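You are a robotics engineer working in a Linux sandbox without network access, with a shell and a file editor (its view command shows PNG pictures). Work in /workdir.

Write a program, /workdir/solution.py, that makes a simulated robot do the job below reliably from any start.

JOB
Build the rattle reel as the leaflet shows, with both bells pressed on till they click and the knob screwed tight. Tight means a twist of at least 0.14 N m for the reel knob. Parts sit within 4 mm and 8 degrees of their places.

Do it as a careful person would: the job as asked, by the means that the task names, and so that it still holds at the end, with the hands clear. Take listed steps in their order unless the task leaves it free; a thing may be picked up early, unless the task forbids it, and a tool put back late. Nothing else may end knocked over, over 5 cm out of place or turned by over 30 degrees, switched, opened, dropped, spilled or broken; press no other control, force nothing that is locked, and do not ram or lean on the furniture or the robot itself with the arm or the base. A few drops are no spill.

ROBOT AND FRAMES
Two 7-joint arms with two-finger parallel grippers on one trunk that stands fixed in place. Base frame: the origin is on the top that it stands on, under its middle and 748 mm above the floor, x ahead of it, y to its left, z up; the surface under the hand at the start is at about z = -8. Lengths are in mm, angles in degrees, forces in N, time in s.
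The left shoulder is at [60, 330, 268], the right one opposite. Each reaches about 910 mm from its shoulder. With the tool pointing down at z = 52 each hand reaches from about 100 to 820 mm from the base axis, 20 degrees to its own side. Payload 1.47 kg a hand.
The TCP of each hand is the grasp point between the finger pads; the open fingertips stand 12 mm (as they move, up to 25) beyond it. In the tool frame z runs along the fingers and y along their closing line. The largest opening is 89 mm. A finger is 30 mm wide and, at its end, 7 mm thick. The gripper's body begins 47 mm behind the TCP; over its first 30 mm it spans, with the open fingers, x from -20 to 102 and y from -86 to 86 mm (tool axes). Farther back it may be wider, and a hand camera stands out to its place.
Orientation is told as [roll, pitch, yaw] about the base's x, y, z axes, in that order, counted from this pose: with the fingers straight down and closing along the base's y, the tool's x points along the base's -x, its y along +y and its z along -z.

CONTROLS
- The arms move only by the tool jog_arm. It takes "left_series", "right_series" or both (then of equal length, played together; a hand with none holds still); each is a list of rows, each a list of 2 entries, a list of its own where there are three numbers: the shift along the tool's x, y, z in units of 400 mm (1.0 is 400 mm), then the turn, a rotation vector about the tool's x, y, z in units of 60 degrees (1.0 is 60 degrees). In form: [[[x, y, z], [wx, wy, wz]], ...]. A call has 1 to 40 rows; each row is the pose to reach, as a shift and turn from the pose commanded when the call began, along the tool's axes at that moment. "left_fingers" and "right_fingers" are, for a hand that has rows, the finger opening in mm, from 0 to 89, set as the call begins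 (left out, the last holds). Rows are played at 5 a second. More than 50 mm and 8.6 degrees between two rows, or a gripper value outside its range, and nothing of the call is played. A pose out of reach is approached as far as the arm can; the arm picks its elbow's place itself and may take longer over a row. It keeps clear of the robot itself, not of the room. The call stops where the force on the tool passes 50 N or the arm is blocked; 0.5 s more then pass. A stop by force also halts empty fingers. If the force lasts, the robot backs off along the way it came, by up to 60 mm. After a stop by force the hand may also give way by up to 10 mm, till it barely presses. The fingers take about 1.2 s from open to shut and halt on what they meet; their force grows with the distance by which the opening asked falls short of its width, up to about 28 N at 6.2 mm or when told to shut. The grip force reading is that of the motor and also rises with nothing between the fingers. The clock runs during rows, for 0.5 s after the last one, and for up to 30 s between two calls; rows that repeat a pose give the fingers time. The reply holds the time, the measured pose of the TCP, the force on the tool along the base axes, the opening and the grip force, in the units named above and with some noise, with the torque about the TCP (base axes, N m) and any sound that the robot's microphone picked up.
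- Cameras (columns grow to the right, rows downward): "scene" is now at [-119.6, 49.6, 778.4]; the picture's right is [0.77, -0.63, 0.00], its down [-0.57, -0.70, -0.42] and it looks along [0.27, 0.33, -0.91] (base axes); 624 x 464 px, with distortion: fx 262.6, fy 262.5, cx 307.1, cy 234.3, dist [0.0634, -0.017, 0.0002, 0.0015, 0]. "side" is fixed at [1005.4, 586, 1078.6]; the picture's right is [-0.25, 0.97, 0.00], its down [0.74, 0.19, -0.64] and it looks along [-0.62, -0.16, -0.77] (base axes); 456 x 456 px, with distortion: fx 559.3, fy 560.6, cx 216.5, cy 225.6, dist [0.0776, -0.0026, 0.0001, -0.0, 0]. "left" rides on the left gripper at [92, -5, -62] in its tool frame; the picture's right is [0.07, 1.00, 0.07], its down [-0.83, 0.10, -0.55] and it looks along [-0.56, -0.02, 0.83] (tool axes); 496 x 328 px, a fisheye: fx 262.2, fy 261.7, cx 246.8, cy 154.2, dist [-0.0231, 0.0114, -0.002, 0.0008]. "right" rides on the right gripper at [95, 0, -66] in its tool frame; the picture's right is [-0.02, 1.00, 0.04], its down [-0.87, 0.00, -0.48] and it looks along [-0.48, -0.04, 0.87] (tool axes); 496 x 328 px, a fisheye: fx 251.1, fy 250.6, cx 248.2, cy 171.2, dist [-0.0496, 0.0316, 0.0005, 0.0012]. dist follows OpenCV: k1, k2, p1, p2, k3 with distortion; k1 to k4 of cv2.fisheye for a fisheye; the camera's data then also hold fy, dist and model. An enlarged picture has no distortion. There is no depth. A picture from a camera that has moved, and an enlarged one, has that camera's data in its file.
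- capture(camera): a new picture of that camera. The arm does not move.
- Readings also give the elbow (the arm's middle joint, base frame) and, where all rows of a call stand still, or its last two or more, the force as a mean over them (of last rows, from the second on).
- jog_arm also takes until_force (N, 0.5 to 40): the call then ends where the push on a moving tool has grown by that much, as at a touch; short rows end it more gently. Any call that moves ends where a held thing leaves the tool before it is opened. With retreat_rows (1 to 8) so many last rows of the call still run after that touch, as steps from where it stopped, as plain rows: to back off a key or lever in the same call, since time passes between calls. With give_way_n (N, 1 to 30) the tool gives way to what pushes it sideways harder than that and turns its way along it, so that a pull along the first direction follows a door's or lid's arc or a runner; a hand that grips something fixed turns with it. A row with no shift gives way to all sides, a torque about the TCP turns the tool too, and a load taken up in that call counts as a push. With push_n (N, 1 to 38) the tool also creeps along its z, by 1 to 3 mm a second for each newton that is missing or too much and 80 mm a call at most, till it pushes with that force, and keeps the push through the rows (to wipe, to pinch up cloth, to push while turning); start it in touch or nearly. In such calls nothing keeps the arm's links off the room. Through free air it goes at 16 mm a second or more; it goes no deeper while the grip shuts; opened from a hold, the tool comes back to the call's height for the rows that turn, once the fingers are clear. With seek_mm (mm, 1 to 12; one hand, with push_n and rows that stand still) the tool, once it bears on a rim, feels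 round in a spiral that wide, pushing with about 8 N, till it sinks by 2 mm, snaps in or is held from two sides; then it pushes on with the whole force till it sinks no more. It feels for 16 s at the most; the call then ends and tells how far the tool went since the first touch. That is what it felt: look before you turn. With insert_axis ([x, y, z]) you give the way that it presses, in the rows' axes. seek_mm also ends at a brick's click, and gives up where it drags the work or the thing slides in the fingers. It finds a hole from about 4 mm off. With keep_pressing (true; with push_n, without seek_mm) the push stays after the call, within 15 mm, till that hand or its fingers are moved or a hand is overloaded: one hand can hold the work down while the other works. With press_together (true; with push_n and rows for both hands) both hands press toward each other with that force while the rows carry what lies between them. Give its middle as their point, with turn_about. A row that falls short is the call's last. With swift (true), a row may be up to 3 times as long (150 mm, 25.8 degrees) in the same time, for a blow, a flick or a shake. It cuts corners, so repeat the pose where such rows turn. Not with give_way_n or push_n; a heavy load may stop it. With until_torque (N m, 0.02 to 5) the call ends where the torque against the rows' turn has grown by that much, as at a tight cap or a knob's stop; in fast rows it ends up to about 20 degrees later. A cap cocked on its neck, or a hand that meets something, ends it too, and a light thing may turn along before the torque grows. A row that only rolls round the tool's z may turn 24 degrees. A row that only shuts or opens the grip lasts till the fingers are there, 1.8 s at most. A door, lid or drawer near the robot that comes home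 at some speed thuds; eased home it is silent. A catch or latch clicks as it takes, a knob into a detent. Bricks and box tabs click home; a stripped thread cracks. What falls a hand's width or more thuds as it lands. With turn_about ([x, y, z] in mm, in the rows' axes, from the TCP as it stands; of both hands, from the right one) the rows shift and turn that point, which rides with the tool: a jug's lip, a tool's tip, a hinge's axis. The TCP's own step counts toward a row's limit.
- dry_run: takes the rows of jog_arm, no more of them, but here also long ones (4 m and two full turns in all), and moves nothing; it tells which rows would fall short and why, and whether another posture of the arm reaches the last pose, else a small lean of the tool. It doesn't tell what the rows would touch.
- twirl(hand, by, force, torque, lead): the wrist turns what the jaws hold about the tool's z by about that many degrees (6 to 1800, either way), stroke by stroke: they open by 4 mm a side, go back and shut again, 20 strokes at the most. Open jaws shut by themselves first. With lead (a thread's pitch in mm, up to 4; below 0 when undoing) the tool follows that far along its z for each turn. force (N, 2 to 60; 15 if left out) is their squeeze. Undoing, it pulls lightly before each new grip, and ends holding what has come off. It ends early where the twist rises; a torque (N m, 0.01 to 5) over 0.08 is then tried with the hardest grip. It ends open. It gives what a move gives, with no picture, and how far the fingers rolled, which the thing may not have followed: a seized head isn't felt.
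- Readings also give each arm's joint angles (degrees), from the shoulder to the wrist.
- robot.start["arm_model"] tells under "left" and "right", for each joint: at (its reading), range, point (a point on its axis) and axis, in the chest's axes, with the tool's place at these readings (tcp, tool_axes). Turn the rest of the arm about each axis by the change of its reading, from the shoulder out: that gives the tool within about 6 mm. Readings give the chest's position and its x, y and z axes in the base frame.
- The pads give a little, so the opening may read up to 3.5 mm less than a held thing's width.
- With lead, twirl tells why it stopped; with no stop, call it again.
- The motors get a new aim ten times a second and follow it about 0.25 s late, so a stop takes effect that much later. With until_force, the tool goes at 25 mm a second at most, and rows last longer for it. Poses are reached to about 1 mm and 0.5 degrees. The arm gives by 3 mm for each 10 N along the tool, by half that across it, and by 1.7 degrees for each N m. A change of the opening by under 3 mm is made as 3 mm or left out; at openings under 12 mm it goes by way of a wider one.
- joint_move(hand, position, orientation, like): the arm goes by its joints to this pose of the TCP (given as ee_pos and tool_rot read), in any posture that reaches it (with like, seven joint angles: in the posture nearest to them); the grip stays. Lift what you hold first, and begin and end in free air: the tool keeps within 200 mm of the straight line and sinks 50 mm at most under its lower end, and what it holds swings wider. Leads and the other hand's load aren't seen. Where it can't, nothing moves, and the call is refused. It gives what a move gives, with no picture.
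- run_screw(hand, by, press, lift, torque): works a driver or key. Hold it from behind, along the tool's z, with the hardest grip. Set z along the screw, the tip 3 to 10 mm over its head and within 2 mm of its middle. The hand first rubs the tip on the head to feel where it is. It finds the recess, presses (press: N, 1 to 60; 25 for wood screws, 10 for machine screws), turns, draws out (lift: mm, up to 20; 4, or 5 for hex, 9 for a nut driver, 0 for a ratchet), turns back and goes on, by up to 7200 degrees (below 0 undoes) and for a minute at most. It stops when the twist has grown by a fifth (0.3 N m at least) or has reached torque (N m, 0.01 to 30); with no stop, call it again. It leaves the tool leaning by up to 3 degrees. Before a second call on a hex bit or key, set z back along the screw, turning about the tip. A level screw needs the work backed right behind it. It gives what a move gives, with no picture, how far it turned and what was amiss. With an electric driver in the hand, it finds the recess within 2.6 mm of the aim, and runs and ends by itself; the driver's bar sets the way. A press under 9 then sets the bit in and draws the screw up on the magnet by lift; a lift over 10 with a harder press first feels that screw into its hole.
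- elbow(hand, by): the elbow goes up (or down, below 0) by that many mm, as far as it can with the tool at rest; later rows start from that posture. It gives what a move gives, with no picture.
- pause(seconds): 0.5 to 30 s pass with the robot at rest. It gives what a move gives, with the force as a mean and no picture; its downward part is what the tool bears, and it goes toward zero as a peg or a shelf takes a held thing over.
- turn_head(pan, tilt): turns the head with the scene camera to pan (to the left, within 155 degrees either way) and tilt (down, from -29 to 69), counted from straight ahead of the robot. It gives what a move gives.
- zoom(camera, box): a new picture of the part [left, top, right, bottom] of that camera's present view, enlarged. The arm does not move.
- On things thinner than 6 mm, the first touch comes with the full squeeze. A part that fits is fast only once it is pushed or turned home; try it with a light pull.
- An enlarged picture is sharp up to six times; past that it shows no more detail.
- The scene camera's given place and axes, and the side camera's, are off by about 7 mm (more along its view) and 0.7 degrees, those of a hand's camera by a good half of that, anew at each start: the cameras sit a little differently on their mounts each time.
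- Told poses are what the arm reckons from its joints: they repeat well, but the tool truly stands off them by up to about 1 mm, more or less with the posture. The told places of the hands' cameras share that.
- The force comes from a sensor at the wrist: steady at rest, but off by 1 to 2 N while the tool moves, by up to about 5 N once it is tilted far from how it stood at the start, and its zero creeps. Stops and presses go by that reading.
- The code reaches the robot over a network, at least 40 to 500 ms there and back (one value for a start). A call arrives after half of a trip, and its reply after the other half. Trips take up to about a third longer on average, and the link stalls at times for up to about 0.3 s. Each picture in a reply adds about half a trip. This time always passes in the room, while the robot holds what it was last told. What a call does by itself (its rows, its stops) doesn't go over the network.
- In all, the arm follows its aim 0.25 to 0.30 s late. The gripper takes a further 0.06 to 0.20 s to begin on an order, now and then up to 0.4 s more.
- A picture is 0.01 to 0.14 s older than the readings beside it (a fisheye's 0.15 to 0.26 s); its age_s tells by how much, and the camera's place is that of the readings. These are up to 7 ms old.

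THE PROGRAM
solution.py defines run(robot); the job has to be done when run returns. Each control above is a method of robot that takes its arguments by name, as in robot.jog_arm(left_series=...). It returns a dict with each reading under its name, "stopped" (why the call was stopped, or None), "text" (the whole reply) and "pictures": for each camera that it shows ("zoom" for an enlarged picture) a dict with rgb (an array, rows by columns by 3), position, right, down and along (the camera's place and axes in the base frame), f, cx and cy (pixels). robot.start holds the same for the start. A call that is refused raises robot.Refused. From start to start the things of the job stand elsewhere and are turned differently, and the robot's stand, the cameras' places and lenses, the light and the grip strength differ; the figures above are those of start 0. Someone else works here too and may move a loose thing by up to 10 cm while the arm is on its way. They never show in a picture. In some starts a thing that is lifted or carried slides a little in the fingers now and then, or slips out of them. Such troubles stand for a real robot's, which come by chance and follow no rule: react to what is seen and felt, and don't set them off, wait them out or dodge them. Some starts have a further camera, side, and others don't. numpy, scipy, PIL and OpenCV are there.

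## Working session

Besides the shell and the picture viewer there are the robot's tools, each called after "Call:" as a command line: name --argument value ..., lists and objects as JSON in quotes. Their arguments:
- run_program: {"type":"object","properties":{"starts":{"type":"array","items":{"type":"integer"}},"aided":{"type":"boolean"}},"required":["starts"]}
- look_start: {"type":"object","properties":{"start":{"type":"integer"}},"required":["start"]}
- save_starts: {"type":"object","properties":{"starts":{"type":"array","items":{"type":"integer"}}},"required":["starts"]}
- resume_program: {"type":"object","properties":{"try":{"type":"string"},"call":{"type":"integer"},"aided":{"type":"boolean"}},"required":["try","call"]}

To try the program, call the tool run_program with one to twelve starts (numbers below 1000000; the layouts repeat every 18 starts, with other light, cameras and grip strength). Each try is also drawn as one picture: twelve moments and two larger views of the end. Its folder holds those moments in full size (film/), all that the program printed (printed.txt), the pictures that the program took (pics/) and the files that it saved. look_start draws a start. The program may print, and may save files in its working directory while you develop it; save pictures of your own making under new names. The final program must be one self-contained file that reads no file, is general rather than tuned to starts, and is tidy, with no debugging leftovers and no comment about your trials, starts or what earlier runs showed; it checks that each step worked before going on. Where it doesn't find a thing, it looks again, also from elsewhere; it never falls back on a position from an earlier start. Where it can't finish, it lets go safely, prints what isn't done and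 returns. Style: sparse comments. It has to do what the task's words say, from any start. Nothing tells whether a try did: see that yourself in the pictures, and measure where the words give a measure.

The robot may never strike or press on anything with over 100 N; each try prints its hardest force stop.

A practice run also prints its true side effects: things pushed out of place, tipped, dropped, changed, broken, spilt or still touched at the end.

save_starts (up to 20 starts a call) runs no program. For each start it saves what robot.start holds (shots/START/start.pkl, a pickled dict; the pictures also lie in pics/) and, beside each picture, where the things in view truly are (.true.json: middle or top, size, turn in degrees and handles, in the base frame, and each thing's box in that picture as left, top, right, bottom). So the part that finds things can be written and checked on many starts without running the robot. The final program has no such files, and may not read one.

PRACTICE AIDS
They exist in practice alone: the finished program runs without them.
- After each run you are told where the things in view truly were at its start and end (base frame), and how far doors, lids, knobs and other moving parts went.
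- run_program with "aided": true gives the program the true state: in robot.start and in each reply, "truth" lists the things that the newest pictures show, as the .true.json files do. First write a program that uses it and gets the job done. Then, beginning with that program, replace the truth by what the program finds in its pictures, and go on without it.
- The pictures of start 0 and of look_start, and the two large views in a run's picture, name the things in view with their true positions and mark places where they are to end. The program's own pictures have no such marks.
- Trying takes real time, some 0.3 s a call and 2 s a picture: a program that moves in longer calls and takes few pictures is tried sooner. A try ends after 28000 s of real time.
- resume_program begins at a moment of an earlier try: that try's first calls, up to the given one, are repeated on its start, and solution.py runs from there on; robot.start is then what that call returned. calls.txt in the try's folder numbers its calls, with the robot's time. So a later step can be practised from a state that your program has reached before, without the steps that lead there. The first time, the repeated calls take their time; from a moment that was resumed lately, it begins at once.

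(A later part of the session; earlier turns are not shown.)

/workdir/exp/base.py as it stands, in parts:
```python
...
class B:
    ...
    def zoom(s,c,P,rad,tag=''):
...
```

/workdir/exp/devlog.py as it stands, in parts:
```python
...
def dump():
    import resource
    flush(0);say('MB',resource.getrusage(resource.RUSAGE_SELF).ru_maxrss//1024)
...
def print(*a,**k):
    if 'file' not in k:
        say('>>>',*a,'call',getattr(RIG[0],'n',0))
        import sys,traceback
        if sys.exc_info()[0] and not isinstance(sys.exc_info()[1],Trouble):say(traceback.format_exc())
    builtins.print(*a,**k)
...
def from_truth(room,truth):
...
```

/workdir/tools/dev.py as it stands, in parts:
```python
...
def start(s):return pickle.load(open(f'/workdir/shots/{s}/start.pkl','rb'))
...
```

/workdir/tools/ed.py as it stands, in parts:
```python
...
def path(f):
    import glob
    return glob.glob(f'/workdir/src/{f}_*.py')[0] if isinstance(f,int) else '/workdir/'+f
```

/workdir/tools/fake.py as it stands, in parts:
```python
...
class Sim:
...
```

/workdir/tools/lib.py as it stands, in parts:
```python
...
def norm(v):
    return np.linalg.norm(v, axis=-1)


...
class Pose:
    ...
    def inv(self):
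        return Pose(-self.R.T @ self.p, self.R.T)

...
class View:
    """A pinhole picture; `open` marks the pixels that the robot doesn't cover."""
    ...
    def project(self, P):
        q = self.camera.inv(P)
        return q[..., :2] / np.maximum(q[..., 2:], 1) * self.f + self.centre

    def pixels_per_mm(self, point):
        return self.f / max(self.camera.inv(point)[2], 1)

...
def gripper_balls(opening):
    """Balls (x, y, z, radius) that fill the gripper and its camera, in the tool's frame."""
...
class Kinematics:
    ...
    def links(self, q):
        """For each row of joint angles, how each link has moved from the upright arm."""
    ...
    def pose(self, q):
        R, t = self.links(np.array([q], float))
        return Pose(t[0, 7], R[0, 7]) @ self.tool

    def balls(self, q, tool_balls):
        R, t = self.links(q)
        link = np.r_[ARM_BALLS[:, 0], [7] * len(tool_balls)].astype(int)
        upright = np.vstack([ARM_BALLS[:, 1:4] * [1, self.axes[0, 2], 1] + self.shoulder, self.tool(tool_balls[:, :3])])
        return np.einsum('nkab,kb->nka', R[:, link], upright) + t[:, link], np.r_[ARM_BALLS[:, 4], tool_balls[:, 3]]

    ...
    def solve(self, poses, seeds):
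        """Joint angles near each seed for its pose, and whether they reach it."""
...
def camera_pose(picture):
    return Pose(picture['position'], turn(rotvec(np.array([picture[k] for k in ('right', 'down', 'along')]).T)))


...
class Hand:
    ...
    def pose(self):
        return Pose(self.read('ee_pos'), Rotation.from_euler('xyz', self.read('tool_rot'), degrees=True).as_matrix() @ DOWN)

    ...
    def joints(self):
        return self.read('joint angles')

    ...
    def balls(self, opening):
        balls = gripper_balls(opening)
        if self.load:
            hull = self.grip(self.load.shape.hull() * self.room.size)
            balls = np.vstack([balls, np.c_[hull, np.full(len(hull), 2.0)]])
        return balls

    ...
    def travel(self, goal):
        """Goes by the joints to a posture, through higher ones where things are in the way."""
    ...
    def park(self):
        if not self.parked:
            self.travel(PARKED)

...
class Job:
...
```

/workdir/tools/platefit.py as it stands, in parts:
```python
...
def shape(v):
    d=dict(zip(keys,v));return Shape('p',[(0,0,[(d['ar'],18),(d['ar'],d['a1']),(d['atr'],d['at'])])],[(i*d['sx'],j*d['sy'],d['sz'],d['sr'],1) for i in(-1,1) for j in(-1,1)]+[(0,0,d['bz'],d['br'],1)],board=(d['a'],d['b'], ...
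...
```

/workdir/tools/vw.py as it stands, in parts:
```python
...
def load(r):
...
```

```bash
cd /workdir && sed -n 25,90p runs/028_start129/out.txt | cut -c1-260; ls runs/028_start129; grep -l "leant" runs/0[12]*/out.txt runs/0[12]*/*.txt 2>/dev/null | sort -u
```

```text
[209] reel v 29 [266.5  53.8  -6.9] yaw 156.1 tilt 0.3 wa0.82 re0.61  ERR[0.4 0.  0. ] y0 t0  ERR[ 0.1 -0.5 -0.5] y0 t0
[209] seated v 29 pegged disc 0.65 dz 1.0  ERR[ 0.1 -0.5 -0.5] y0 t0
[214] inspect v 30 bell [444.4  87.8   4.6] yaw 164.9 tilt 94.0 moved [ 2.3 -0.7] be0.62  ERR[-0.2 -0.5  0.8] y-179 t94
[221] inspect v 31 bell [146.  293.    4.6] yaw 142.5 tilt 94.0 moved [-3.   6.3] be0.68  ERR[-0.8  0.2  0.8] y-179 t94
[258] adjust [265.88  55.05  -7.58] 0.9656
[258] calib right [-4.91  0.75  8.16] [0.12 0.33 0.09] size 0.9656 table -6.81 [265.9  55.1  -7.6] yaw 155.9 tilt 0.0 scene err [-1.24 -0.05 -1.81]  ERR[-0.1  1.  -0.7] y-0 t0
[258] PICK bell lay right cost 15.7 lean 56 [  62.   35.    3.  103.   72.   57. -129.] call 123
[271] inspect v 38 bell [145.2 292.    4.6] yaw 142.2 tilt 94.0 moved [-0.8 -1.1] be0.65  ERR[-1.7 -0.8  0.8] y-180 t94
[271] >>> Setback: the bell lies otherwise than it seemed call 127
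[271] PICK bell lay right cost 16.5 lean 64 [  21.   52.   51.  106.   45.   38. -122.] call 127
[284] inspect v 39 bell [145.4 291.9   4.6] yaw 142.1 tilt 94.0 moved [ 0.2 -0.1] be0.67  ERR[-1.5 -0.9  0.8] y-180 t94
[291]   #135 jog_arm {'until_force': 5} the right forearm leant on something, up to 23 N [173.5, 277.7, 29.5] F [1.4, 2.2, -2.0] T [0.02, 0.3, 0.35]
[291] >>> Setback: the hand stopped short of the bell call 135
[293]   #136 jog_arm {} the right forearm leant on something, up to 23 N [170.2, 273.5, 85.6] F [1.5, 2.1, -2.3] T [0.04, 0.34, 0.35]
[293] PICK bell lay right cost 19.5 lean 64 [  21.   52.   51.  106.   45.   38. -122.] call 136
[299] inspect v 40 bell [145.4 292.2   4.6] yaw 142.2 tilt 94.0 moved [-0.   0.3] be0.70  ERR[-1.5 -0.7  0.8] y-180 t94
[306]   #141 jog_arm {'until_force': 5} the right forearm leant on something, up to 15 N [171.9, 275.7, 25.3] F [1.5, 2.3, -1.9] T [0.0, 0.29, 0.36]
[306] >>> Setback: the arm fell short call 141
[307]   #142 jog_arm {} the right forearm leant on something, up to 15 N [170.1, 272.6, 93.7] F [1.6, 2.2, -2.2] T [0.03, 0.33, 0.36]
[307] PICK bell lay right cost 16.4 lean 0 [  46.   28.   -0.  101.    0.   50. -119.] call 142
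[333] inspect v 41 bell [443.5  87.9   4.6] yaw 164.4 tilt 94.0 moved [-0.9 -0. ] be0.74  ERR[-1.1 -0.5  0.8] y-180 t94
[343] load v 42 bell shift [-1.  -1.3  1.4] turn [-0.   0.5 -0.4] 0.76 19.9 prior  ERR[ 1.2  0.  -0.8] y-123 t94 now  ERR[ 1.2  0.  -0.8] y-123 t94
[347] load v 43 bell shift [-1.1 -1.5  1.2] turn [0.  0.6 0.7] 0.80 19.9 prior  ERR[ 1.4  0.9 -0.3] y-123 t94 now  ERR[ 1.4  0.9 -0.3] y-123 t94
[359] PICK bell lay right cost 11.9 lean -42 [51. 56.  3. 58. 30. 94. 47.] call 159
[369] inspect v 44 bell [285.4 213.8   4.6] yaw -178.7 tilt 94.0 moved [0.5 1.1] be0.78  ERR[0.2 1.1 0.8] y-112 t94
[379] load v 45 bell shift [ 1.1 -0.5  0.1] turn [ 0.  16.3  0. ] 0.38 19.7 prior  ERR[-0.3 -0.3 -0.7] y-124 t94 now  ERR[-0.3 -0.3 -0.7] y-124 t94
[386] load v 46 bell shift [-0.9 -0.4  2.6] turn [-0.  -0.1 -0.5] 0.72 19.7 prior  ERR[-1.6  0.3 -2.4] y0 t2 now  ERR[-1.6  0.3 -2.4] y0 t2
[398] PICK bell fit right cost 3.8 lean 0 [ 42.   9.  -0. 128.   0.  43.  67.] call 176
[403] inspect v 47 bell [406.2 -21.7  -6.8] yaw 0.0 tilt 0.0 moved [ 0.5 -0.6] be0.65  ERR[0.2 1.3 0. ] y0 t0
[414] load v 48 bell shift [-1.1 -0.9  0.7] turn [-0. -0.  0.] 0.63 19.9 prior  ERR[-0.4 -1.1 -0. ] y0 t0 now  ERR[-0.4 -1.1 -0. ] y0 t0
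[418] POSTURE [ 59.   3.  -0. 125.   0.  52.  38.] [ 48.   3.  11. 125.  -0.  53.  38.]
[418] load v 49 bell shift [-0.8 -0.9  1.4] turn [-0.3 -0.   0. ] 0.71 19.9 prior  ERR[-0.  -1.1 -1. ] y0 t0 now  ERR[-0.  -1.1 -1. ] y0 t0
[418] reel v 50 [261.5  49.1  -6.6] yaw 157.0 tilt 0.2 wa0.73 re0.57  ERR[-0.6  1.3  0.4] y0 t0  ERR[-0.9  0.9 -0.1] y-1 t0
[433] slide True [0.45 0.08 1.23] F [ 0.   0.1 -0.5] call 199 [ 48.  12.  11. 132.  -3.  37.  39.]
[438] reel v 51 [261.5  49.2  -6.8] yaw 157.1 tilt 0.3 wa0.76 re0.57  ERR[-0.6  1.4  0.1] y0 t0  ERR[-0.9  1.2 -0.4] y0 t0
[438] seated v 51 bell 0.51 dz 0.9  ERR[-1.2  0.8 -1.6] y0 t0
[442] POSTURE [ 59.   2.  -0. 126.   0.  52.  36.] [ 48.   2.  12. 126.  -0.  52.  37.]
[442] reel v 52 [261.7  49.3  -6.9] yaw 157.1 tilt 0.3 wa0.79 re0.57  ERR[-0.4  1.5  0.1] y0 t0  ERR[-0.7  1.3 -0.5] y0 t0
[456]   #214 jog_arm {} heard: snap [292.5, 64.0, 81.3] F [-1.1, -1.1, 11.2] T [-0.04, 0.07, 0.0]
[458] press True [292.5  64.   81.8] F [ 0.2 -0.2  0.8] T [ 0.03 -0.01  0.  ] call 215
[462] reel v 53 [261.4  49.5  -6.9] yaw 157.1 tilt 0.2 wa0.78 re0.57  ERR[-0.7  1.7  0.1] y0 t0  ERR[-0.5  1.5 -0.4] y-0 t0
[462] seated v 53 bell 0.48 dz -0.1  ERR[-0.3  2.  -0.4] y0 t0
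[465] PICK bell lay right cost 15.8 lean 64 [  21.   52.   51.  106.   45.   38. -122.] call 220
[472] inspect v 54 bell [145.6 292.2   4.6] yaw 142.6 tilt 94.0 moved [0.2 0. ] be0.69  ERR[-1.2 -0.6  0.8] y-179 t94
[479]   #226 jog_arm {'until_force': 5} the right forearm leant on something, up to 5 N [170.6, 274.3, 22.0] F [1.2, 2.1, -1.6] T [-0.02, 0.24, 0.32]
[480]   #227 jog_arm {} the right forearm leant on something, up to 12 N [171.2, 274.8, 22.0] F [1.4, 2.0, -1.5] T [-0.01, 0.24, 0.32]
[482]   #228 jog_arm {} the right forearm leant on something, up to 20 N [172.2, 275.5, 21.2] F [1.3, 2.0, -1.6] T [-0.01, 0.24, 0.31]
[483]   #229 jog_arm {} the right forearm leant on something, up to 21 N [168.9, 273.8, 20.6] F [1.3, 2.1, -1.6] T [-0.02, 0.26, 0.34]
[484]   #230 jog_arm {} the right forearm leant on something, up to 22 N [168.9, 274.3, 20.3] F [1.2, 2.1, -1.6] T [-0.02, 0.25, 0.33]
[485]   #231 jog_arm {'right_fingers': 0.0} the right forearm leant on something, up to 23 N [169.5, 274.9, 20.3] F [1.2, 2.2, -1.9] T [0.0, 0.28, 0.34]
[485] load v 55 bell shift [-0.6 -0.6 -0.7] turn [ 0.1 -8.2 -0.6] 0.42 19.9 prior  ERR[1.  0.  0.2] y178 t94 now  ERR[1.  0.  0.2] y178 t94
[487]   #233 jog_arm {} the right forearm leant on something, up to 23 N [168.2, 270.9, 89.1] F [1.3, 2.2, -1.9] T [-0.02, 0.28, 0.34]
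[491] load v 56 bell shift [-0.1  0.1  0.1] turn [-0.1  1.8  0.4] 0.34 19.9 prior  ERR[ 1.5  0.2 -0.2] y0 t0 now  ERR[ 1.5  0.2 -0.2] y0 t0
[503] PICK bell fit right cost 3.7 lean 0 [59. 31. -0. 95.  0. 53. -1.] call 241
[506] inspect v 57 bell [368.7 176.6  -6.8] yaw -60.0 tilt 0.0 moved [-1.1 -0.3] be0.65  ERR[-1.3  1.6  0. ] y0 t0
[516] load v 58 bell shift [-0.8 -1.2  0.7] turn [ 0.2 -0.6  0. ] 0.62 19.9 prior  ERR[ 0.4 -0.6 -0. ] y0 t0 now  ERR[ 0.4 -0.6 -0. ] y0 t0
[520] load v 59 bell shift [-1.3 -1.5  0.4] turn [-0.1 -0.1 -0. ] 0.69 19.9 prior  ERR[ 0.8 -0.9 -0. ] y0 t0 now  ERR[ 0.8 -0.9 -0. ] y0 t0
[520] reel v 60 [256.7  43.9  -6.3] yaw 158.3 tilt 0.3 wa0.84 re0.57  ERR[-0.5  1.2  0.7] y0 t0  ERR[-1.2  1.9  0.2] y0 t0
[532] slide True [0.35 0.15 0.81] F [-0.1 -0.4 -0.3] call 259 [ 62.   3.   3. 143.  -0.  34.  39.]
[538] reel v 61 [256.5  43.9  -6.5] yaw 158.3 tilt 0.3 wa0.82 re0.60  ERR[-0.7  1.1  0.4] y0 t0  ERR[-0.5  1.6 -0. ] y-0 t0
[538] seated v 61 bell 0.58 dz 0.3  ERR[-0.9  1.5 -0.8] y0 t0
[541] reel v 62 [256.7  43.8  -6.6] yaw 158.3 tilt 0.3 wa0.83 re0.61  ERR[-0.6  1.   0.3] y0 t0  ERR[-0.4  1.5 -0.1] y-0 t0
[555]   #274 jog_arm {'until_force': 4} stopped in row 10 (right hand): touch [225.8, 30.5, 83.7] F [-0.3, -0.4, 0.6] T [0.04, -0.01, 0.0]
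[562]   #281 jog_arm {} heard: snap [225.9, 33.3, 81.4] F [-2.7, -2.9, 21.8] T [-0.02, 0.03, -0.02]
[565] press True [225.2  32.4  82.3] F [-1.5 -0.6  2.8] T [0.04 0.   0.  ] call 282
[568] reel v 63 [256.7  44.1  -6.6] yaw 158.3 tilt 0.3 wa0.82 re0.61  ERR[-1.5  1.4  0.3] y0 t0  ERR[-0.6  1.5 -0.3] y-0 t0
calls.txt
film
film.png
out.txt
pics
printed.txt
solution.py
views.pkl
runs/028_start129/out.txt
```

```bash
cd /workdir && cat exp/run2.py exp/devlog.py mk.sh build.sh; cat tools/fake.py; cat tools/stuck.py
```

```text
def run(robot):
    import traceback
    job=Job(robot)
    try:job.build();job.finish()
    except Exception:say(traceback.format_exc());print('CRASH')
    say('END cpu',time.process_time(),'calls',job.rig.n);dump()
# ---- dev instrumentation
import pickle,time
np.set_printoptions(precision=2,suppress=True,linewidth=200)
LOG=[];OUT=open('out.txt','w');RIG=[None]
def say(*a):
    print(f"[{RIG[0].state['t']:.0f}]" if RIG[0] else '',*a,file=OUT,flush=True)
_call=Rig.call
def call(self,name,**k):
    RIG[0]=self
    try:r=_call(self,name,**k)
    except Trouble as e:say('REFUSED',str(e)[-50:],*([np.round(self.state[k['hand']+'_joint angles']),np.round(k['like']),np.round(self.state[k['hand']+'_ee_pos']),np.round(k['position'])] if 'like' in k else []));raise
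    self.n=getattr(self,'n',0)+1
    if self.n>1500:raise RuntimeError('too many calls')
    extra=[l for l in r['text'].split('\n') if not l.startswith(('t:','left','right','chest','head'))]
    if name not in('zoom','capture') and(extra or r['stopped']):
        h=k.get('hand') or('left' if 'left_series' in k else 'right')
        say(f'  #{self.n}',name,{a:b for a,b in k.items() if 'series' not in a and a not in('position','orientation','like','insert_axis')},' | '.join(e.split(';')[0].replace('the force on the tool changed by as much as was asked','touch') for e in extra)[:260],r[h+'_ee_pos'],'F',r[h+'_wrist_force'],'T',r[h+'_torque'])
    return r
Rig.call=call
VIEWS=[];VF=open('views.pkl','wb')
class Rec:pass
def flush(n):
    for r in VIEWS[:len(VIEWS)-n]:
        if r.v is not None:
            v,r.v=r.v,None
            pickle.dump(dict(rgb=cv2.imencode('.jpg',v.rgb.astype(np.uint8),[1,96])[1],open=cv2.imencode('.png',np.uint8(v.open>0))[1],f=v.f,c=v.centre,cam=(v.camera.p,v.camera.R),tool=v.tool and(v.tool.p,v.tool.R),marks=r.marks,truth=r.truth),VF);VF.flush()
_vi=View.__init__
def vi(self,*a,**k):
    _vi(self,*a,**k);r=Rec();self.id=len(VIEWS);r.v=self;r.marks=self.marks=[];r.truth=RIG[0].state.get('truth')
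    flush(0 if VIEWS and VIEWS[-1].marks else 5);VIEWS.append(r)
View.__init__=vi
def dump():
    import resource
    flush(0);say('MB',resource.getrusage(resource.RUSAGE_SELF).ru_maxrss//1024)
_fi=Fit.__init__
def fi(self,shape,v,pose,size,*a,**k):
    _fi(self,shape,v,pose,size,*a,**k)
    v.marks.append((shape.name,v.project(self.pose(self.points*self.size)).astype(np.float32),self.support.astype(np.float32),self.score,self.pose.p,self.pose.R,size,pose.p,pose.R))
Fit.__init__=fi
import builtins
def print(*a,**k):
    if 'file' not in k:
        say('>>>',*a,'call',getattr(RIG[0],'n',0))
        import sys,traceback
        if sys.exc_info()[0] and not isinstance(sys.exc_info()[1],Trouble):say(traceback.format_exc())
    builtins.print(*a,**k)
def terr(shape,pose,R=np.eye(3)):
    room=RIG[0].room;c=pose(Z*shape.height*room.size/2)
    T=[t for t in VIEWS[-1].truth or[] if NAMES.get(t['name']) is shape]
    if not T:return ''
    t=min(T,key=lambda t:norm(c-t['centre']))
    return f" ERR{((c-t['centre'])@R).round(1)} y{wrap(pose.yaw-t['yaw'],shape.period or 360) if shape.period or t['tilt']>45 else 0:.0f} t{t['tilt']}"
NAMES={'reel wall plate':PLATE,'axle spacer':SPACER,'pegged disc':PEGGED,'reel rung':RUNG,'cover disc':COVER,'sleigh bell':BELL,'reel knob':KNOB}
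def from_truth(room,truth):
    for t in truth:
        c=np.array(t['centre'],float)
        if t['name']=='reel wall plate':room.size=t['size'][0]/170;room.table=t['foot_top_z'][0]
    for t in truth:
        c=np.array(t['centre'],float)
        if t['name'] in NAMES:
            s=NAMES[t['name']];R=turn(Z*t['yaw'])@turn(Y*t['tilt']);p=c-R[:,2]*s.height*room.size/2
            room.parts.append(Part(s,Pose(p,R)))
        if t['name']=='reel leaflet':
            room.leaflets.append(Pose(c*[1,1,0]+Z*room.table-compass(t['yaw']+90)*t['size'][1]/2,turn(Z*t['yaw'])))
def fmt(p):return f"{p.p.round(1)} yaw {p.yaw:.1f} tilt {angle(p.axis,Z):.1f}"
def wrapm(cls,name,before=None,after=None):
    f=getattr(cls,name,None)
    if f is None:return
    def g(self,*a,**k):
        if before:before(self,*a,**k)
        r=f(self,*a,**k)
        if after:after(self,r,*a,**k)
        return r
    setattr(cls,name,g)
def lean_of(p):return round(float(np.degrees(np.arcsin(p.R[2,0]))))
wrapm(Sight,'scan',after=lambda s,r,v:say('scan v',v[0].id,'; '.join(f"{p.shape.name[:4]}{s.room.middle(p)[:2].round()}t{p.pose.tilt:.0f} {p.merit:.2f}" for p in s.room.parts if not p.fitted)))
sc=lambda v:' '.join(f'{n[:2]}%.2f'%max(m[3] for m in v.marks if m[0]==n) for n in dict.fromkeys(m[0] for m in v.marks))
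wrapm(Sight,'inspect',before=lambda s,h,p,*a:setattr(s,'_b',s.room.middle(p)),after=lambda s,r,h,p,*a:say('inspect v',len(VIEWS)-1,p.shape.name,fmt(p.pose),'moved',(s.room.middle(p)-s._b)[:2].round(1),sc(VIEWS[-1]),terr(p.shape,p.pose)))
wrapm(Sight,'dismiss',before=lambda s,p:say('dismiss v',len(VIEWS)-1,p.shape.name,fmt(p.pose),sc(VIEWS[-1]),terr(p.shape,p.pose)))
wrapm(Sight,'lose_plate',before=lambda s:say('lose v',len(VIEWS)-1,[sc(v) for v in VIEWS[-6:]],terr(PLATE,s.plate.pose)))
wrapm(Sight,'calibrate',after=lambda s,r,h,g:say('calib',h.side,(h.mount(h.camera.p)-h.camera.p),rotvec(h.mount.R),'size %.4f table %.2f'%(s.room.size,s.room.table),fmt(s.plate.pose),'scene err',s.scene_error,terr(PLATE,s.plate.pose)))
wrapm(Sight,'watch_reel',after=lambda s,r,h,*a:say('reel v',r.id,fmt(s.plate.pose),sc(r),terr(PLATE,s.plate.pose),*[terr(PEGGED,p.pose) for p in s.fitted(PEGGED)]))
def _is(s,r,p,*a):
    v=VIEWS[-1];m=v.marks[-1];say('seated v',len(VIEWS)-1,p.shape.name,'%.2f dz %.1f'%(m[3],m[4][2]-m[7][2]),terr(p.shape,p.pose))
wrapm(Sight,'check_seat',after=_is)
def _wl(s,r,h,*a):
    v=VIEWS[-1].v;m=max(v.marks,key=lambda m:m[3]);c=h.load.shape.middle;was=v.tool@s._g
    say('load v',v.id,h.load.shape.name[:4],'shift',((Pose(m[4],m[5])(c)-was(c))@v.tool.R).round(1),'turn',(rotvec(m[5]@was.R.T)@v.tool.R).round(1),'%.2f'%m[3],h.opening,'prior',terr(h.load.shape,was,v.tool.R),'now' if h.grip is s._g else 'CHANGED now',terr(h.load.shape,v.tool@h.grip,v.tool.R))
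wrapm(Sight,'watch_load',before=lambda s,h,*a:setattr(s,'_g',h.grip),after=_wl)
wrapm(Job,'pick',before=lambda s,p:say('PICK',p.part.shape.name,'lay' if p.places else'fit',p.hand.side,'cost %.1f'%p.cost,'lean',lean_of(p.part.pose@p.hold),p.posture.round(),'call',s.rig.n))
wrapm(Job,'slide',after=lambda s,r,h,t,*a:say('slide',r,h.pose.p-t.p,'F',h.read('wrist_force'),'call',s.rig.n,h.joints.round()))
for _n in('press','screw','start_thread','stroke','true_up','tighten'):
    wrapm(Job,_n,after=lambda s,r,h,*a,_n=_n,**k:say(_n,r,h.pose.p,'F',h.read('wrist_force'),'T',h.read('torque'),'call',s.rig.n))
def _jm(h,r,a,q):
    if abs(h.joints-q).max()>10:say('POSTURE',q.round(),h.joints.round())
wrapm(Hand,'joint_move',after=_jm)
wrapm(Job,'roll',after=lambda s,r,h,d,*a,**k:say(f'   roll {d:.0f} {r}',h.pose.p,'F',h.force,'tw %.2f q7 %.0f op %.1f'%(h.twist,h.joints[6],h.opening)))
def shim(robot):
    if 'left' not in robot.start.get('pictures',{}) or 'right' not in robot.start['pictures']:
        R=[robot.capture(camera=c) for c in('left','right','scene')]
        robot.start['pictures']={c:r['pictures'][c] for c,r in zip(('left','right','scene'),R)}
        robot.start['truth']=R[2].get('truth')
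wrapm(Sight,'feel',after=lambda s,r,h,t:say('feel',t,r))
wrapm(Sight,'adjust',after=lambda s,r,*a:say('adjust',r[1].p,'%.4f'%r[2]))
wrapm(Sight,'seek',before=lambda s,p:say('seek',p.shape.name,fmt(p.pose)),after=lambda s,r,p:say('sought',[(s.room.middle(q).round(),round(q.pose.tilt),round(float(q.merit),2)) for q in s.loose(p.shape)],'TRUE',[(t['centre'],t['tilt']) for t in VIEWS[-1].truth or[] if NAMES.get(t['name']) is p.shape]))
wrapm(Sight,'search_reel',after=lambda s,r,p:say('search_reel v',len(VIEWS)-1))
def drops(plan,seed):
    """dev only: lets the k-th carried part of each shape fall somewhere on its way"""
    rng=np.random.default_rng(seed);f=Hand.joint_move;left=dict(plan)
    def g(h,a,q):
        sh=h.load and h.load.shape
        if sh in left:
            left[sh]-=1
            if left[sh]<0:
                del left[sh];f(h,a,a+rng.uniform(.15,1)*(q-a));say('DROP',sh.name,fmt(h.pose@h.grip),'call',h.rig.n)
                for o in(h.opening+12,0):h.rig.call('jog_arm',**{h.side+'_series':[[[0,0,0],[0,0,0]]],h.side+'_fingers':o})
                return
        f(h,a,q)
    Hand.joint_move=g
def _bear(h,r,f,spot):
    pass
wrapm(Hand,'bear',after=_bear)
#!/bin/bash
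# dev build: libs + instrumentation + experiment
cd /workdir; cat src/[1-8]*.py > tools/lib.py; cat src/[1-8]*.py exp/devlog.py "$@" > solution.py; python -c "import ast;ast.parse(open('solution.py').read())"
#!/bin/bash
cd /workdir; cat src/[1-8]*.py > tools/lib.py; cat src/[1-8]*.py ${1:-src/90_run.py} > solution.py
"""kinematic dry run of the planner: fake.py 'layouts' [shuffle seed] [v]"""
import os;os.environ['OMP_NUM_THREADS']=os.environ['OPENBLAS_NUM_THREADS']='1'
import sys;sys.path.insert(0,'/workdir/tools')
from data import *
import lib,time,traceback
class Sim:
    Refused=KeyError
    def __init__(s,n):s.start=start(n);s.log=[]
    def rep(s,h,q,op=None):
        p=h.arm.pose(q);r={'stopped':None,'text':'',h.side+'_joint angles':list(q),h.side+'_ee_pos':list(p.p),h.side+'_tool_rot':Rotation.from_matrix(p.R@DOWN).as_euler('xyz',degrees=True)}
        if op is not None:r[h.side+'_opening']=op if op else s.w
        return r
    def joint_move(s,hand,like,**k):return s.rep(s.rig.hands[hand=='right'],like)
    def jog_arm(s,**k):
        h=s.rig.hands['right_series' in k];q=h.joints;bad=None
        for p,w in k[h.side+'_series']:
            (n,),(ok,)=h.arm.solve([h.aim@Pose(np.array(p)*400,turn(np.array(w)*60))],[q])
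            if not ok or abs(n-q).max()>60:bad='short';s.log.append('SHORT@'+[f.name for f in traceback.extract_stack() if f.name not in('jog','line','shift','call','jog_arm')][-1]);break
            q=n
        return dict(s.rep(h,q,k.get(h.side+'_fingers')),stopped=bad)
def one(a):
    n,seed=a;sim=Sim(n);job=Job(sim);sim.rig=job.rig;sg=job.sight;room=job.room;T=true_room(n);T.feet=room.feet;rng=np.random.default_rng(seed*100+n);log=sim.log
    lib.print=lambda *a:log.append('!'+' '.join(map(str,a)))
    if seed:
        for p in T.parts:
            if p.shape is PLATE and rng.random()<.6:continue
            for _ in range(50):
                spot=T.spot(T.middle(p))+compass(rng.uniform(0,360))*rng.uniform(30,100)
                tilt=round(p.pose.tilt) if rng.random()<.75 else rng.choice(TILTS[p.shape])
                new=p.shape.rests(tilt,spot,T.size)[0].turned(turn(Z*rng.uniform(0,360)),spot)
                if min(d.min() for d in T.distances(new(p.shape.hull()),[p]))>25 and spot[0]>30 and min(norm(spot[:2]-[60,y]) for y in(330,-330))>120+p.shape.radius:p.pose=new;break
    def survey():
        for h in job.rig.hands:h.park()
        room.parts[:]=T.parts;room.leaflets=T.leaflets;room.size=T.size;room.table=T.table;sg.cells[:]=0
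        for t in truth(n):
            if t['name'].startswith('decoy'):sg.cells[norm(sg.places-t['centre'][:2])<45]=1
        sg.index_clutter()
        for p in room.parts:p.merit=.8
    def cal(h,g):
        k=0
        for d,l,a,i in PLATE_VIEWS:
            c,q=sg.viewpoints(h,g(30*Z),(d,d+50),(l,l/2+10),a,i)
            if h.visit(c,q) is not None:k+=1
        h.reluctance+=10
        if k<4:raise Trouble('calib')
        h.calibrated=True;sg.move_plate(g);sg.stands.append(g.p);log.append(f'cal{h.side[0]}{k}')
    def insp(h,p):p.merit=1;sg.stands.append(p.pose.p)
    sg.survey=survey;sg.calibrate=cal;sg.secure_plate=lambda:cal(sg.approach(sg.plate.pose(30*Z),(430,360)),sg.plate.pose);sg.inspect=insp
    sg.watch_load=sg.watch_reel=sg.scout=lambda *a:None;sg.check_seat=lambda p,*a:setattr(p,'merit',1)
    job.press=job.start_thread=job.screw=lambda *a:True
    _r=job.reach_over
    def ro(p,o):
        r=_r(p,o);log.append('+'+p.shape.name[:2]+r[0].side[0].upper());return r
    job.reach_over=ro
    _p=job.pick
    def pick(p):
        sim.w=room.width(p.part.shape,p.hold)-.8;t=p.part.pose@p.hold
        log.append(f"{p.part.shape.name[:2]}{'~' if p.places else ''}{p.hand.side[0].upper()}{np.degrees(np.arcsin(t.R[2,0])):.0f}:{p.cost:.0f}".replace('-0:','0:'));_p(p)
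    _a=job.advance
    def adv(s):
        if time.process_time()-t>100 or sum(x[0]=='!' for x in log)>3:raise TimeoutError
        _a(s)
    job.advance=adv
    job.pick=pick;t=time.process_time()
    try:job.build()
    except TimeoutError:log.append('TIMEOUT');pickle.dump([(p.shape.name,p.pose.p,p.pose.R,p.fitted) for p in room.parts],open(f'/tmp/stuck{n}_{seed}.pkl','wb'))
    except Exception:log.append(traceback.format_exc()[-300:])
    out=[x for i,x in enumerate(log) if not i or x!=log[i-1] or x[0]!='!']
    print(n,seed,'%.0fs'%(time.process_time()-t),'OK' if not job.missing() else'FAIL',' '.join(out)[:900],flush=True)
if __name__=='__main__':
    from multiprocessing import Pool
    with Pool(2) as P:P.map(one,[(n,s) for s in(eval(sys.argv[2]) if len(sys.argv)>2 else[0]) for n in eval(sys.argv[1])],1)
import sys;sys.path.insert(0,'/workdir/tools')
from fake import *
def stuck(n,seed=0):
    sim=Sim(n);job=Job(sim);sim.rig=job.rig;sg=job.sight;room=job.room;T=true_room(n)
    room.leaflets=T.leaflets;room.size=T.size;room.table=T.table;sg.cells[:]=0
    for t in truth(n):
        if t['name'].startswith('decoy'):sg.cells[norm(sg.places-t['centre'][:2])<45]=1
    sg.index_clutter()
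    for name,p,R,f in pickle.load(open(f'/tmp/stuck{n}_{seed}.pkl','rb')):
        q=Part([s for s in KIT if s.name==name][0],Pose(p,R));q.fitted=f;room.parts.append(q);sg.stands.append(p)
    return job
def why(h,tool,op,skip=()):
    out=[]
    seeds=h.arm.facing(heading(tool(-200*Z)-h.arm.shoulder))+ELBOWS
    q,ok=h.arm.solve([tool]*len(seeds),seeds)
    for a,o in zip(q,ok):
        if not o:out.append('IK');continue
        tb=gripper_balls(op);(P,),r=h.arm.balls(a[None],tb);names=['mast','feet']+['leaf']*len(h.room.leaflets)+[p.shape.name for p in h.room.parts if p not in skip]+['clutter']
        least=np.where(r>39,8,r/8);hit=[f'{n}@{(d-r-least)[5:].argmin()+5}:{(d-r-least)[5:].min():.0f}' for n,d in zip(names,h.room.distances(P,skip)) if (d-r-least)[5:].min()<0]
        if (P[5:,2]-r[5:]-(least*(r>5))[5:]<h.room.table).any():hit.append('table')
        c=h.crowding(a[None],tb,skip)[0];out.append(','.join(hit) or('self/other' if c==np.inf else'%.1f+%.1f'%(3*c,h.strain(a[None])[0])))
    return out
```

```bash
cd /workdir && cat > /tmp/t129.py <<'E'
import sys;sys.path.insert(0,'/workdir/tools')
from fake import *
np.set_printoptions(precision=1,suppress=True,linewidth=200)
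V=[]
f=open('runs/028_start129/views.pkl','rb')
while True:
    try:V.append(pickle.load(f))
    except EOFError:break
for t in V[0]['truth']:print(t['name'],t.get('centre'),t.get('size'),t.get('yaw'),t.get('tilt'))
print()
for t in V[39]['truth']:print(t['name'],t.get('centre'),t.get('size'),t.get('yaw'),t.get('tilt'))
for i in (29,37,40,41,44,50,53,54,60):
    print(i,[(t['centre'],t['yaw']) for t in V[i]['truth'] if 'plate' in t['name']])
sim=Sim(3);job=Job(sim);h=job.rig.hands[1]
q0=np.array([21.,52,51,106,45,38,-122])
p=h.arm.pose(q0);print(p.p)
for z in (95,60,30,22):
    (q,),ok=h.arm.solve([Pose([171,275,z],p.R)],[q0])
    (P,),r=h.arm.balls(q[None],np.zeros((0,4)))
    print(z,q)
    for i in range(12,26):print('  ',i,P[i],r[i],'to axle',norm(P[i]-[266,54,np.clip(P[i,2],0,115)])-r[i])
E
python /tmp/t129.py; grep -n "^13[0-9]\|^ *13[0-9]" runs/028_start129/calls.txt | cut -c1-300
```

```text
reel wall plate [267.0, 55.0, 54.0] [164.0, 116.0, 122.0] -24.0 0
axle spacer [88.0, -51.0, 0.0] [25.0, 25.0, 14.0] -63.0 0
pegged disc [282.0, 227.0, 8.0] [104.0, 104.0, 29.0] -73.0 0
reel rung [107.0, -230.0, 23.0] [18.0, 18.0, 58.0] 66.0 0
reel rung [440.0, -214.0, 23.0] [18.0, 18.0, 58.0] 9.0 0
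reel rung [350.0, -91.0, 23.0] [18.0, 18.0, 58.0] -138.0 0
reel rung [224.0, -95.0, 23.0] [18.0, 18.0, 58.0] -54.0 0
cover disc [440.0, 393.0, 6.0] [104.0, 104.0, 25.0] -68.0 0
sleigh bell [457.0, 85.0, 3.0] [20.0, 20.0, 26.0] -16.0 94
sleigh bell [157.0, 285.0, 3.0] [20.0, 20.0, 26.0] -38.0 94
reel knob [62.0, -150.0, 3.0] [31.0, 31.0, 20.0] -23.0 0

reel wall plate [266.0, 54.0, 54.0] [164.0, 116.0, 122.0] -24.0 0
axle spacer [267.0, 55.0, 17.0] [25.0, 25.0, 14.0] 1.0 0
pegged disc [266.0, 54.0, 39.0] [104.0, 104.0, 29.0] 156.0 0
reel rung [107.0, -230.0, 23.0] [18.0, 18.0, 58.0] 66.0 0
reel rung [440.0, -214.0, 23.0] [18.0, 18.0, 58.0] 9.0 0
reel rung [350.0, -91.0, 23.0] [18.0, 18.0, 58.0] -138.0 0
reel rung [224.0, -95.0, 23.0] [18.0, 18.0, 58.0] -54.0 0
cover disc [440.0, 393.0, 6.0] [104.0, 104.0, 25.0] -68.0 0
sleigh bell [457.0, 85.0, 3.0] [20.0, 20.0, 26.0] -16.0 94
sleigh bell [157.0, 285.0, 3.0] [20.0, 20.0, 26.0] -38.0 94
reel knob [62.0, -150.0, 3.0] [31.0, 31.0, 20.0] -23.0 0
29 [([266.0, 54.0, 54.0], -24.0)]
37 [([266.0, 54.0, 54.0], -24.0)]
40 [([264.0, 50.0, 54.0], -23.0)]
41 [([262.0, 48.0, 54.0], -23.0)]
44 [([262.0, 48.0, 54.0], -23.0)]
50 [([262.0, 48.0, 54.0], -23.0)]
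53 [([262.0, 48.0, 54.0], -23.0)]
54 [([262.0, 48.0, 54.0], -23.0)]
60 [([257.0, 43.0, 54.0], -22.0)]
[173.5 270.9  90.6]
95 [  21.4   51.9   51.3  105.6   44.9   37.9 -121.2]
   12 [ 326.1 -228.7  380.6] 48.0 to axle 344.4966377892294
   13 [ 345.4 -181.3  367.3] 46.0 to axle 308.03459077744594
   14 [ 355.2 -125.4  376.9] 48.0 to axle 281.7759368923819
   15 [323.  -91.2 400.3] 48.0 to axle 277.17128321155906
   16 [316.8 -53.3 368.3] 45.0 to axle 234.74561658619103
   17 [310.6 -15.4 336.3] 44.0 to axle 192.17307990161035
   18 [304.7  29.  311.9] 46.0 to axle 156.23243311252534
   19 [299.7  92.8 310.4] 40.0 to axle 162.02670391893187
   20 [293.6 134.  282.2] 42.0 to axle 145.3781985765834
   21 [292.1  95.2 236.4] 48.0 to axle 82.8308402954062
   22 [316.9 122.2 219. ] 44.0 to axle 90.3890817874651
   23 [349.4 135.6 206.3] 46.0 to axle 102.1452018328913
   24 [314.1 163.2 184.2] 44.0 to axle 93.95152296894096
   25 [285.8 185.4 166.6] 46.0 to axle 96.53113693465
60 [  23.2   56.1   49.1  104.1   44.9   36.5 -124.4]
   12 [ 330.9 -220.5  359.5] 48.0 to axle 325.28580368286254
   13 [ 349.8 -173.8  343.6] 46.0 to axle 287.424154835942
   14 [ 360.3 -117.7  350.6] 48.0 to axle 258.3842726177203
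   15 [329.5 -82.3 374.1] 48.0 to axle 251.56346334303026
   16 [322.  -45.6 341. ] 45.0 to axle 208.2227401605642
   17 [314.6  -8.9 307.8] 44.0 to axle 164.57690334061618
   18 [307.8  34.6 282.1] 46.0 to axle 127.30572721042185
   19 [303.2  98.3 278.3] 40.0 to axle 133.22340471250925
   20 [296.  138.4 248.8] 42.0 to axle 119.05406344972323
   21 [292.1  97.9 204.7] 48.0 to axle 55.24479707042833
   22 [317.1 123.6 185.5] 44.0 to axle 67.43060682525089
   23 [349.5 135.6 171.3] 46.0 to axle 83.58307928484118
   24 [314.1 163.2 149.2] 44.0 to axle 80.16658142122584
   25 [285.8 185.4 131.6] 46.0 to axle 87.92297628492719
30 [  24.7   59.8   47.4  102.4   44.9   35.7 -127.1]
   12 [ 333.8 -213.7  340.5] 48.0 to axle 308.54316472642864
   13 [ 352.6 -167.7  322.5] 46.0 to axle 269.75678904976536
   14 [ 363.8 -111.5  327.4] 48.0 to axle 238.4469841567622
   15 [334.1 -75.2 350.8] 48.0 to axle 229.36340943925194
   16 [325.8 -39.4 316.8] 45.0 to axle 185.32051732801668
   17 [317.5  -3.7 282.9] 44.0 to axle 140.83476897872566
   18 [310.2  39.  256. ] 46.0 to axle 102.53651326129801
   19 [305.9 102.7 250.4] 40.0 to axle 109.36041625135522
   20 [298.1 141.9 220. ] 42.0 to axle 98.68297286467384
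   21 [292.3 100.1 177.3] 48.0 to axle 33.895274262296155
   22 [317.2 124.7 156.7] 44.0 to axle 52.70836284552988
   23 [349.5 135.6 141.3] 46.0 to axle 73.62079457628872
   24 [314.1 163.2 119.2] 44.0 to axle 75.38328440821219
   25 [285.9 185.3 101.6] 46.0 to axle 86.83542621842858
22 [  25.1   60.8   46.9  101.8   44.9   35.5 -127.7]
   12 [ 334.3 -211.9  335.3] 48.0 to axle 303.9536971556519
   13 [ 353.1 -166.1  316.7] 46.0 to axle 264.9685994216889
   14 [ 364.5 -109.9  321. ] 48.0 to axle 233.07934879995764
   15 [335.2 -73.3 344.4] 48.0 to axle 223.3351593871692
   16 [326.7 -37.8 310.3] 45.0 to axle 179.12368082790945
   17 [318.1  -2.3 276.1] 44.0 to axle 134.43599040764977
   18 [310.7  40.3 249. ] 46.0 to axle 95.90465972918113
   19 [306.6 103.9 242.9] 40.0 to axle 103.18165824206372
   20 [298.7 142.9 212.3] 42.0 to axle 93.75380731184617
   21 [292.3 100.8 170. ] 48.0 to axle 28.845004326311454
   22 [317.3 125.  149. ] 44.0 to axle 49.927936076899954
   23 [349.5 135.6 133.3] 46.0 to axle 72.15942883946565
   24 [314.1 163.2 111.2] 44.0 to axle 75.36804831746352
   25 [285.9 185.4  93.6] 46.0 to axle 86.9024992116604
130:130 282.1 s joint_move
131:131 283.4 s joint_move
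132:132 284.2 s jog_arm
133:133 284.4 s zoom
134:134 286.5 s jog_arm
135:135 291.1 s jog_arm
136:136 292.8 s jog_arm
137:137 297.8 s joint_move
138:138 298.6 s jog_arm
139:139 298.8 s zoom
```

```bash
cd /workdir && cat > exp/lean.py <<'E'
def run(robot):
    s=robot.start
    print({k:v for k,v in s.items() if k.startswith('right')})
    out={}
    for cam in('scene','side'):
        try:p=robot.capture(camera=cam)['pictures'][cam]
        except Exception as e:print(e);continue
        ray=camera_pose(p).inv(np.array([290,100,150.]));c=np.array([p['cx'],p['cy']])+p['f']*ray[:2]/ray[2];h=p['f']*170/ray[2]
        z=robot.zoom(camera=cam,box=[int(a) for a in(*(c-h),*(c+h))])['pictures']['zoom'];out[cam]=z
    pickle.dump((out,s['right_joint angles']),open('lean.pkl','wb'))
E
./mk.sh exp/lean.py
```

```text
(no output)
```

Call:
resume_program --try "028_start129" --call 135 --aided true

```text
start 129: the program ran to its end; ended at 292 s after 4 calls; force stops 0; side effects: reel plate is still touched; picture: runs/029_start129/film.png
truly, at the start (base frame, mm): reel wall plate middle [267.0, 55.0, 54.0], turned -24.0 degrees; axle spacer middle [88.0, -51.0, 0.0], turned -63.0 degrees; pegged disc middle [282.0, 227.0, 8.0], turned -73.0 degrees; reel rung middle [107.0, -230.0, 23.0], turned 66.0 degrees; reel rung middle [440.0, -214.0, 23.0], turned 9.0 degrees; reel rung middle [350.0, -91.0, 23.0], turned -138.0 degrees; reel rung middle [224.0, -95.0, 23.0], turned -54.0 degrees; cover disc middle [440.0, 393.0, 6.0], turned -68.0 degrees; sleigh bell middle [457.0, 85.0, 3.0], turned -16.0 degrees; sleigh bell middle [157.0, 285.0, 3.0], turned -38.0 degrees; reel knob middle [62.0, -150.0, 3.0], turned -23.0 degrees; reel leaflet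 middle [594.0, 63.0, 121.0], turned -91.0 degrees; decoy back middle [377.0, -348.0, 14.0], turned -109.0 degrees; decoy wing middle [258.0, -358.0, 6.0], turned -126.0 degrees; decoy wing middle [197.0, -329.0, 6.0], turned -122.0 degrees
truly, at the end (base frame, mm): reel wall plate middle [266.0, 54.0, 54.0], turned -24.0 degrees; axle spacer middle [266.0, 54.0, 17.0], turned 1.0 degrees; pegged disc middle [266.0, 53.0, 39.0], turned 156.0 degrees; reel rung middle [107.0, -230.0, 23.0], turned 66.0 degrees; reel rung middle [440.0, -214.0, 23.0], turned 9.0 degrees; reel rung middle [350.0, -91.0, 23.0], turned -138.0 degrees; reel rung middle [224.0, -95.0, 23.0], turned -54.0 degrees; cover disc middle [440.0, 393.0, 6.0], turned -68.0 degrees; sleigh bell middle [457.0, 85.0, 3.0], turned -16.0 degrees; sleigh bell middle [157.0, 285.0, 3.0], turned -38.0 degrees; reel knob middle [62.0, -150.0, 3.0], turned -23.0 degrees
{'right_ee_pos': [173.5, 277.7, 29.5], 'right_tool_rot': [2.2, 63.9, -36.1], 'right_wrist_force': [1.4, 2.2, -2.0], 'right_torque': [0.02, 0.3, 0.35], 'right_opening': 28.8, 'right_gripper_force': 0.1, 'right_joint angles': [23.0, 61.8, 49.7, 102.3, 41.6, 33.9, -126.9], 'right_elbow': [297.1, -186.1, 377.0], "right joints allow a turn about the tool's z of": [310.0, -110.0]}
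```

```bash
cd /workdir && cat > /tmp/t129b.py <<'E'
import sys;sys.path.insert(0,'/workdir/tools')
from fake import *
np.set_printoptions(precision=1,suppress=True,linewidth=200)
out,q=pickle.load(open('runs/029_start129/lean.pkl','rb'))
sim=Sim(3);job=Job(sim);h=job.rig.hands[1]
(P,),r=h.arm.balls(np.array([q]),gripper_balls(28.8))
d=np.array([norm(p-[266,54,np.clip(p[2],0,115)]) for p in P])-r
for i in np.argsort(d)[:5]:print(i,P[i],r[i],d[i])
R,t=h.arm.links(np.array([q]))
for l in(5,6,7):print(l,((np.array([266,54,115])-t[0,l])@R[0,l]-h.arm.shoulder)*[1,h.arm.axes[0,2],1])
print(h.arm.axes,h.arm.points-h.arm.shoulder)
ims=[]
for c,z in out.items():
    v=View(z,camera_pose(z));im=np.ascontiguousarray(z['rgb'][...,::-1]).copy();a=im.copy()
    for p,rr in zip(P[:26],r):
        cv2.circle(a,tuple(int(x) for x in v.project(p)),int(rr*v.pixels_per_mm(p)),(0,0,255),1)
    ims.append(np.vstack([cv2.resize(im,(600,600)),cv2.resize(a,(600,600))]))
cv2.imwrite('/tmp/a.png',np.hstack(ims))
E
python /tmp/t129b.py
```

```text
21 [293.1  99.5 174.4] 48.0 31.57227436781865
22 [318.3 124.7 154.8] 44.0 52.48301211385781
23 [350.7 136.1 140.3] 46.0 74.65925080324298
24 [315.6 164.1 118.3] 44.0 76.8300209753114
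25 [287.5 186.6 100.8] 46.0 88.34345279390377
5 [ -6.5 -81.5 646.1]
6 [-15.5 -81.5 654.6]
7 [-87.1 117.4 654.6]
[[ 0.  0.  1.]
 [-0.  1.  0.]
 [-0. -0.  1.]
 [-0.  1. -0.]
 [-0.  0.  1.]
 [-0.  1. -0.]
 [ 0.  0.  1.]] [[   0.     0.     0. ]
 [  -0.     0.     0. ]
 [   0.    -0.   293. ]
 [  52.5   -0.   293. ]
 [ -25.     0.   635.6]
 [ -25.     0.   635.6]
 [-101.     0.   732.5]]
```

View /tmp/a.png

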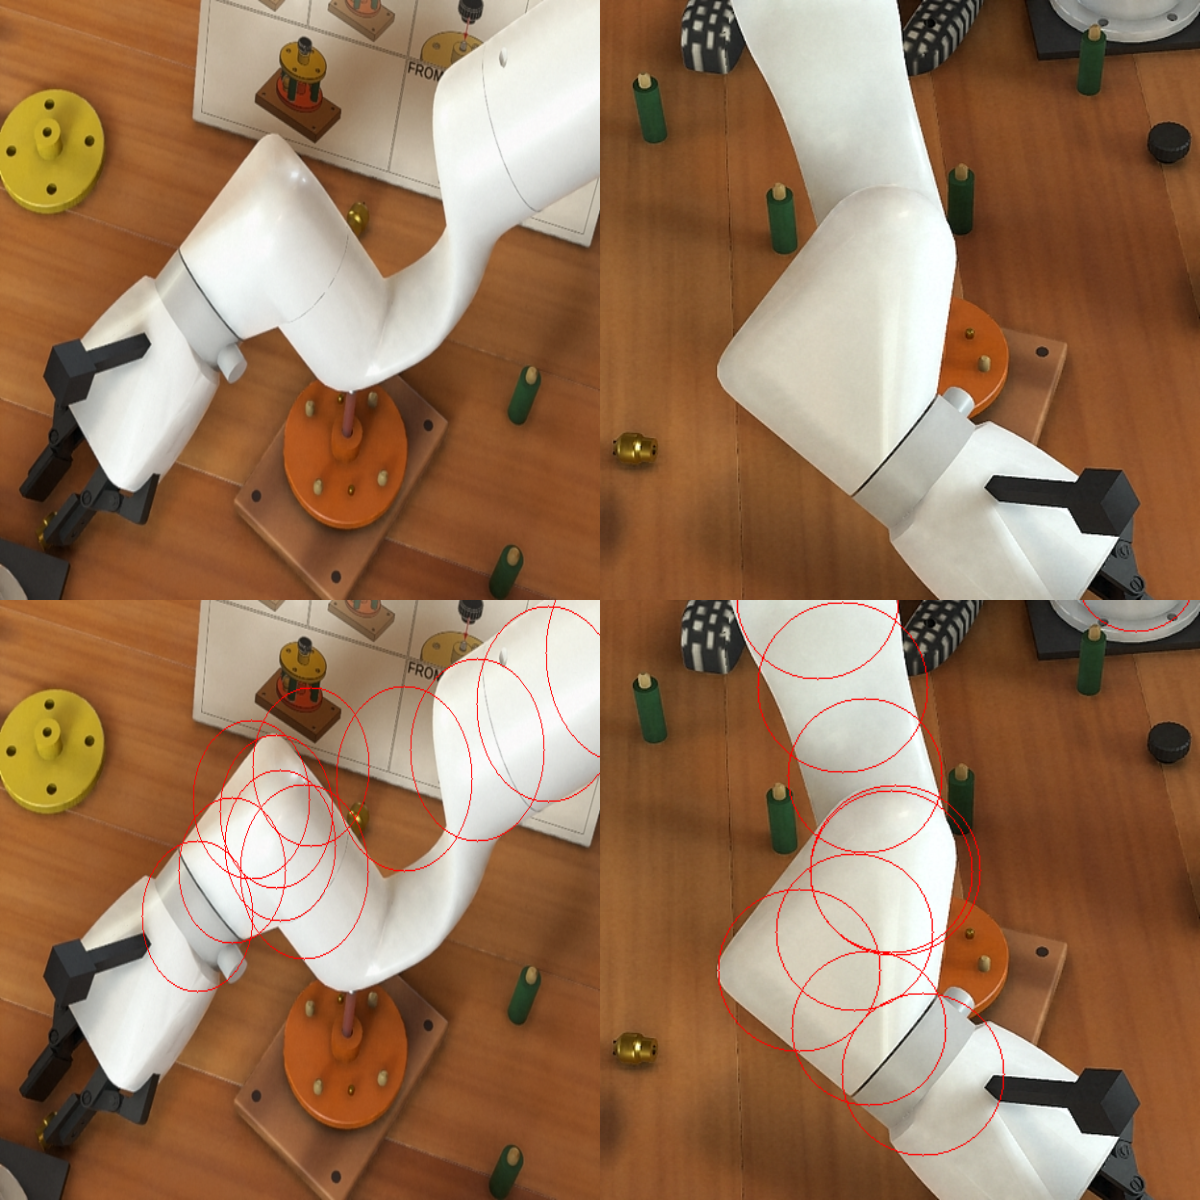

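```bash
cd /workdir && cat > exp/arms.py <<'E'
def run(robot):
    job=Job(robot);rig=job.rig;from_truth(job.room,robot.start['truth'])
    out=[]
    for h in rig.hands:h.park()
    for h in rig.hands:
        for q in ([10,-10,0,80,0,60,0],[10,-10,0,80,90,60,0],[10,-10,0,80,-90,60,90],[-20,0,70,90,0,30,0],[40,0,-70,90,0,100,0],[-60,-10,0,80,0,60,0]):
            q=np.array(q,float)
            try:h.travel(q)
            except Trouble as e:print(h.side,q,e);continue
            (P,),r=h.arm.balls(h.joints[None],np.zeros((0,4)))
            for cam in('scene','side'):
                p=robot.start['pictures'][cam];H,W=p['rgb'].shape[:2]
                ray=camera_pose(p).inv(P[3:]);c=np.array([p['cx'],p['cy']])+p['f']*ray[:,:2]/ray[:,2:].clip(50);m=p['f']*70/ray[:,2:].clip(50)
                box=np.r_[(c-m).min(0),(c+m).max(0)].clip(0,[W,H,W,H])
                try:z=robot.zoom(camera=cam,box=[int(a) for a in box])['pictures']['zoom']
                except Exception as e:print(e);continue
                out.append((cam,z,[a.joints for a in rig.hands]))
    pickle.dump(out,open('arms.pkl','wb'))
E
./mk.sh exp/arms.py
```

```text
(no output)
```

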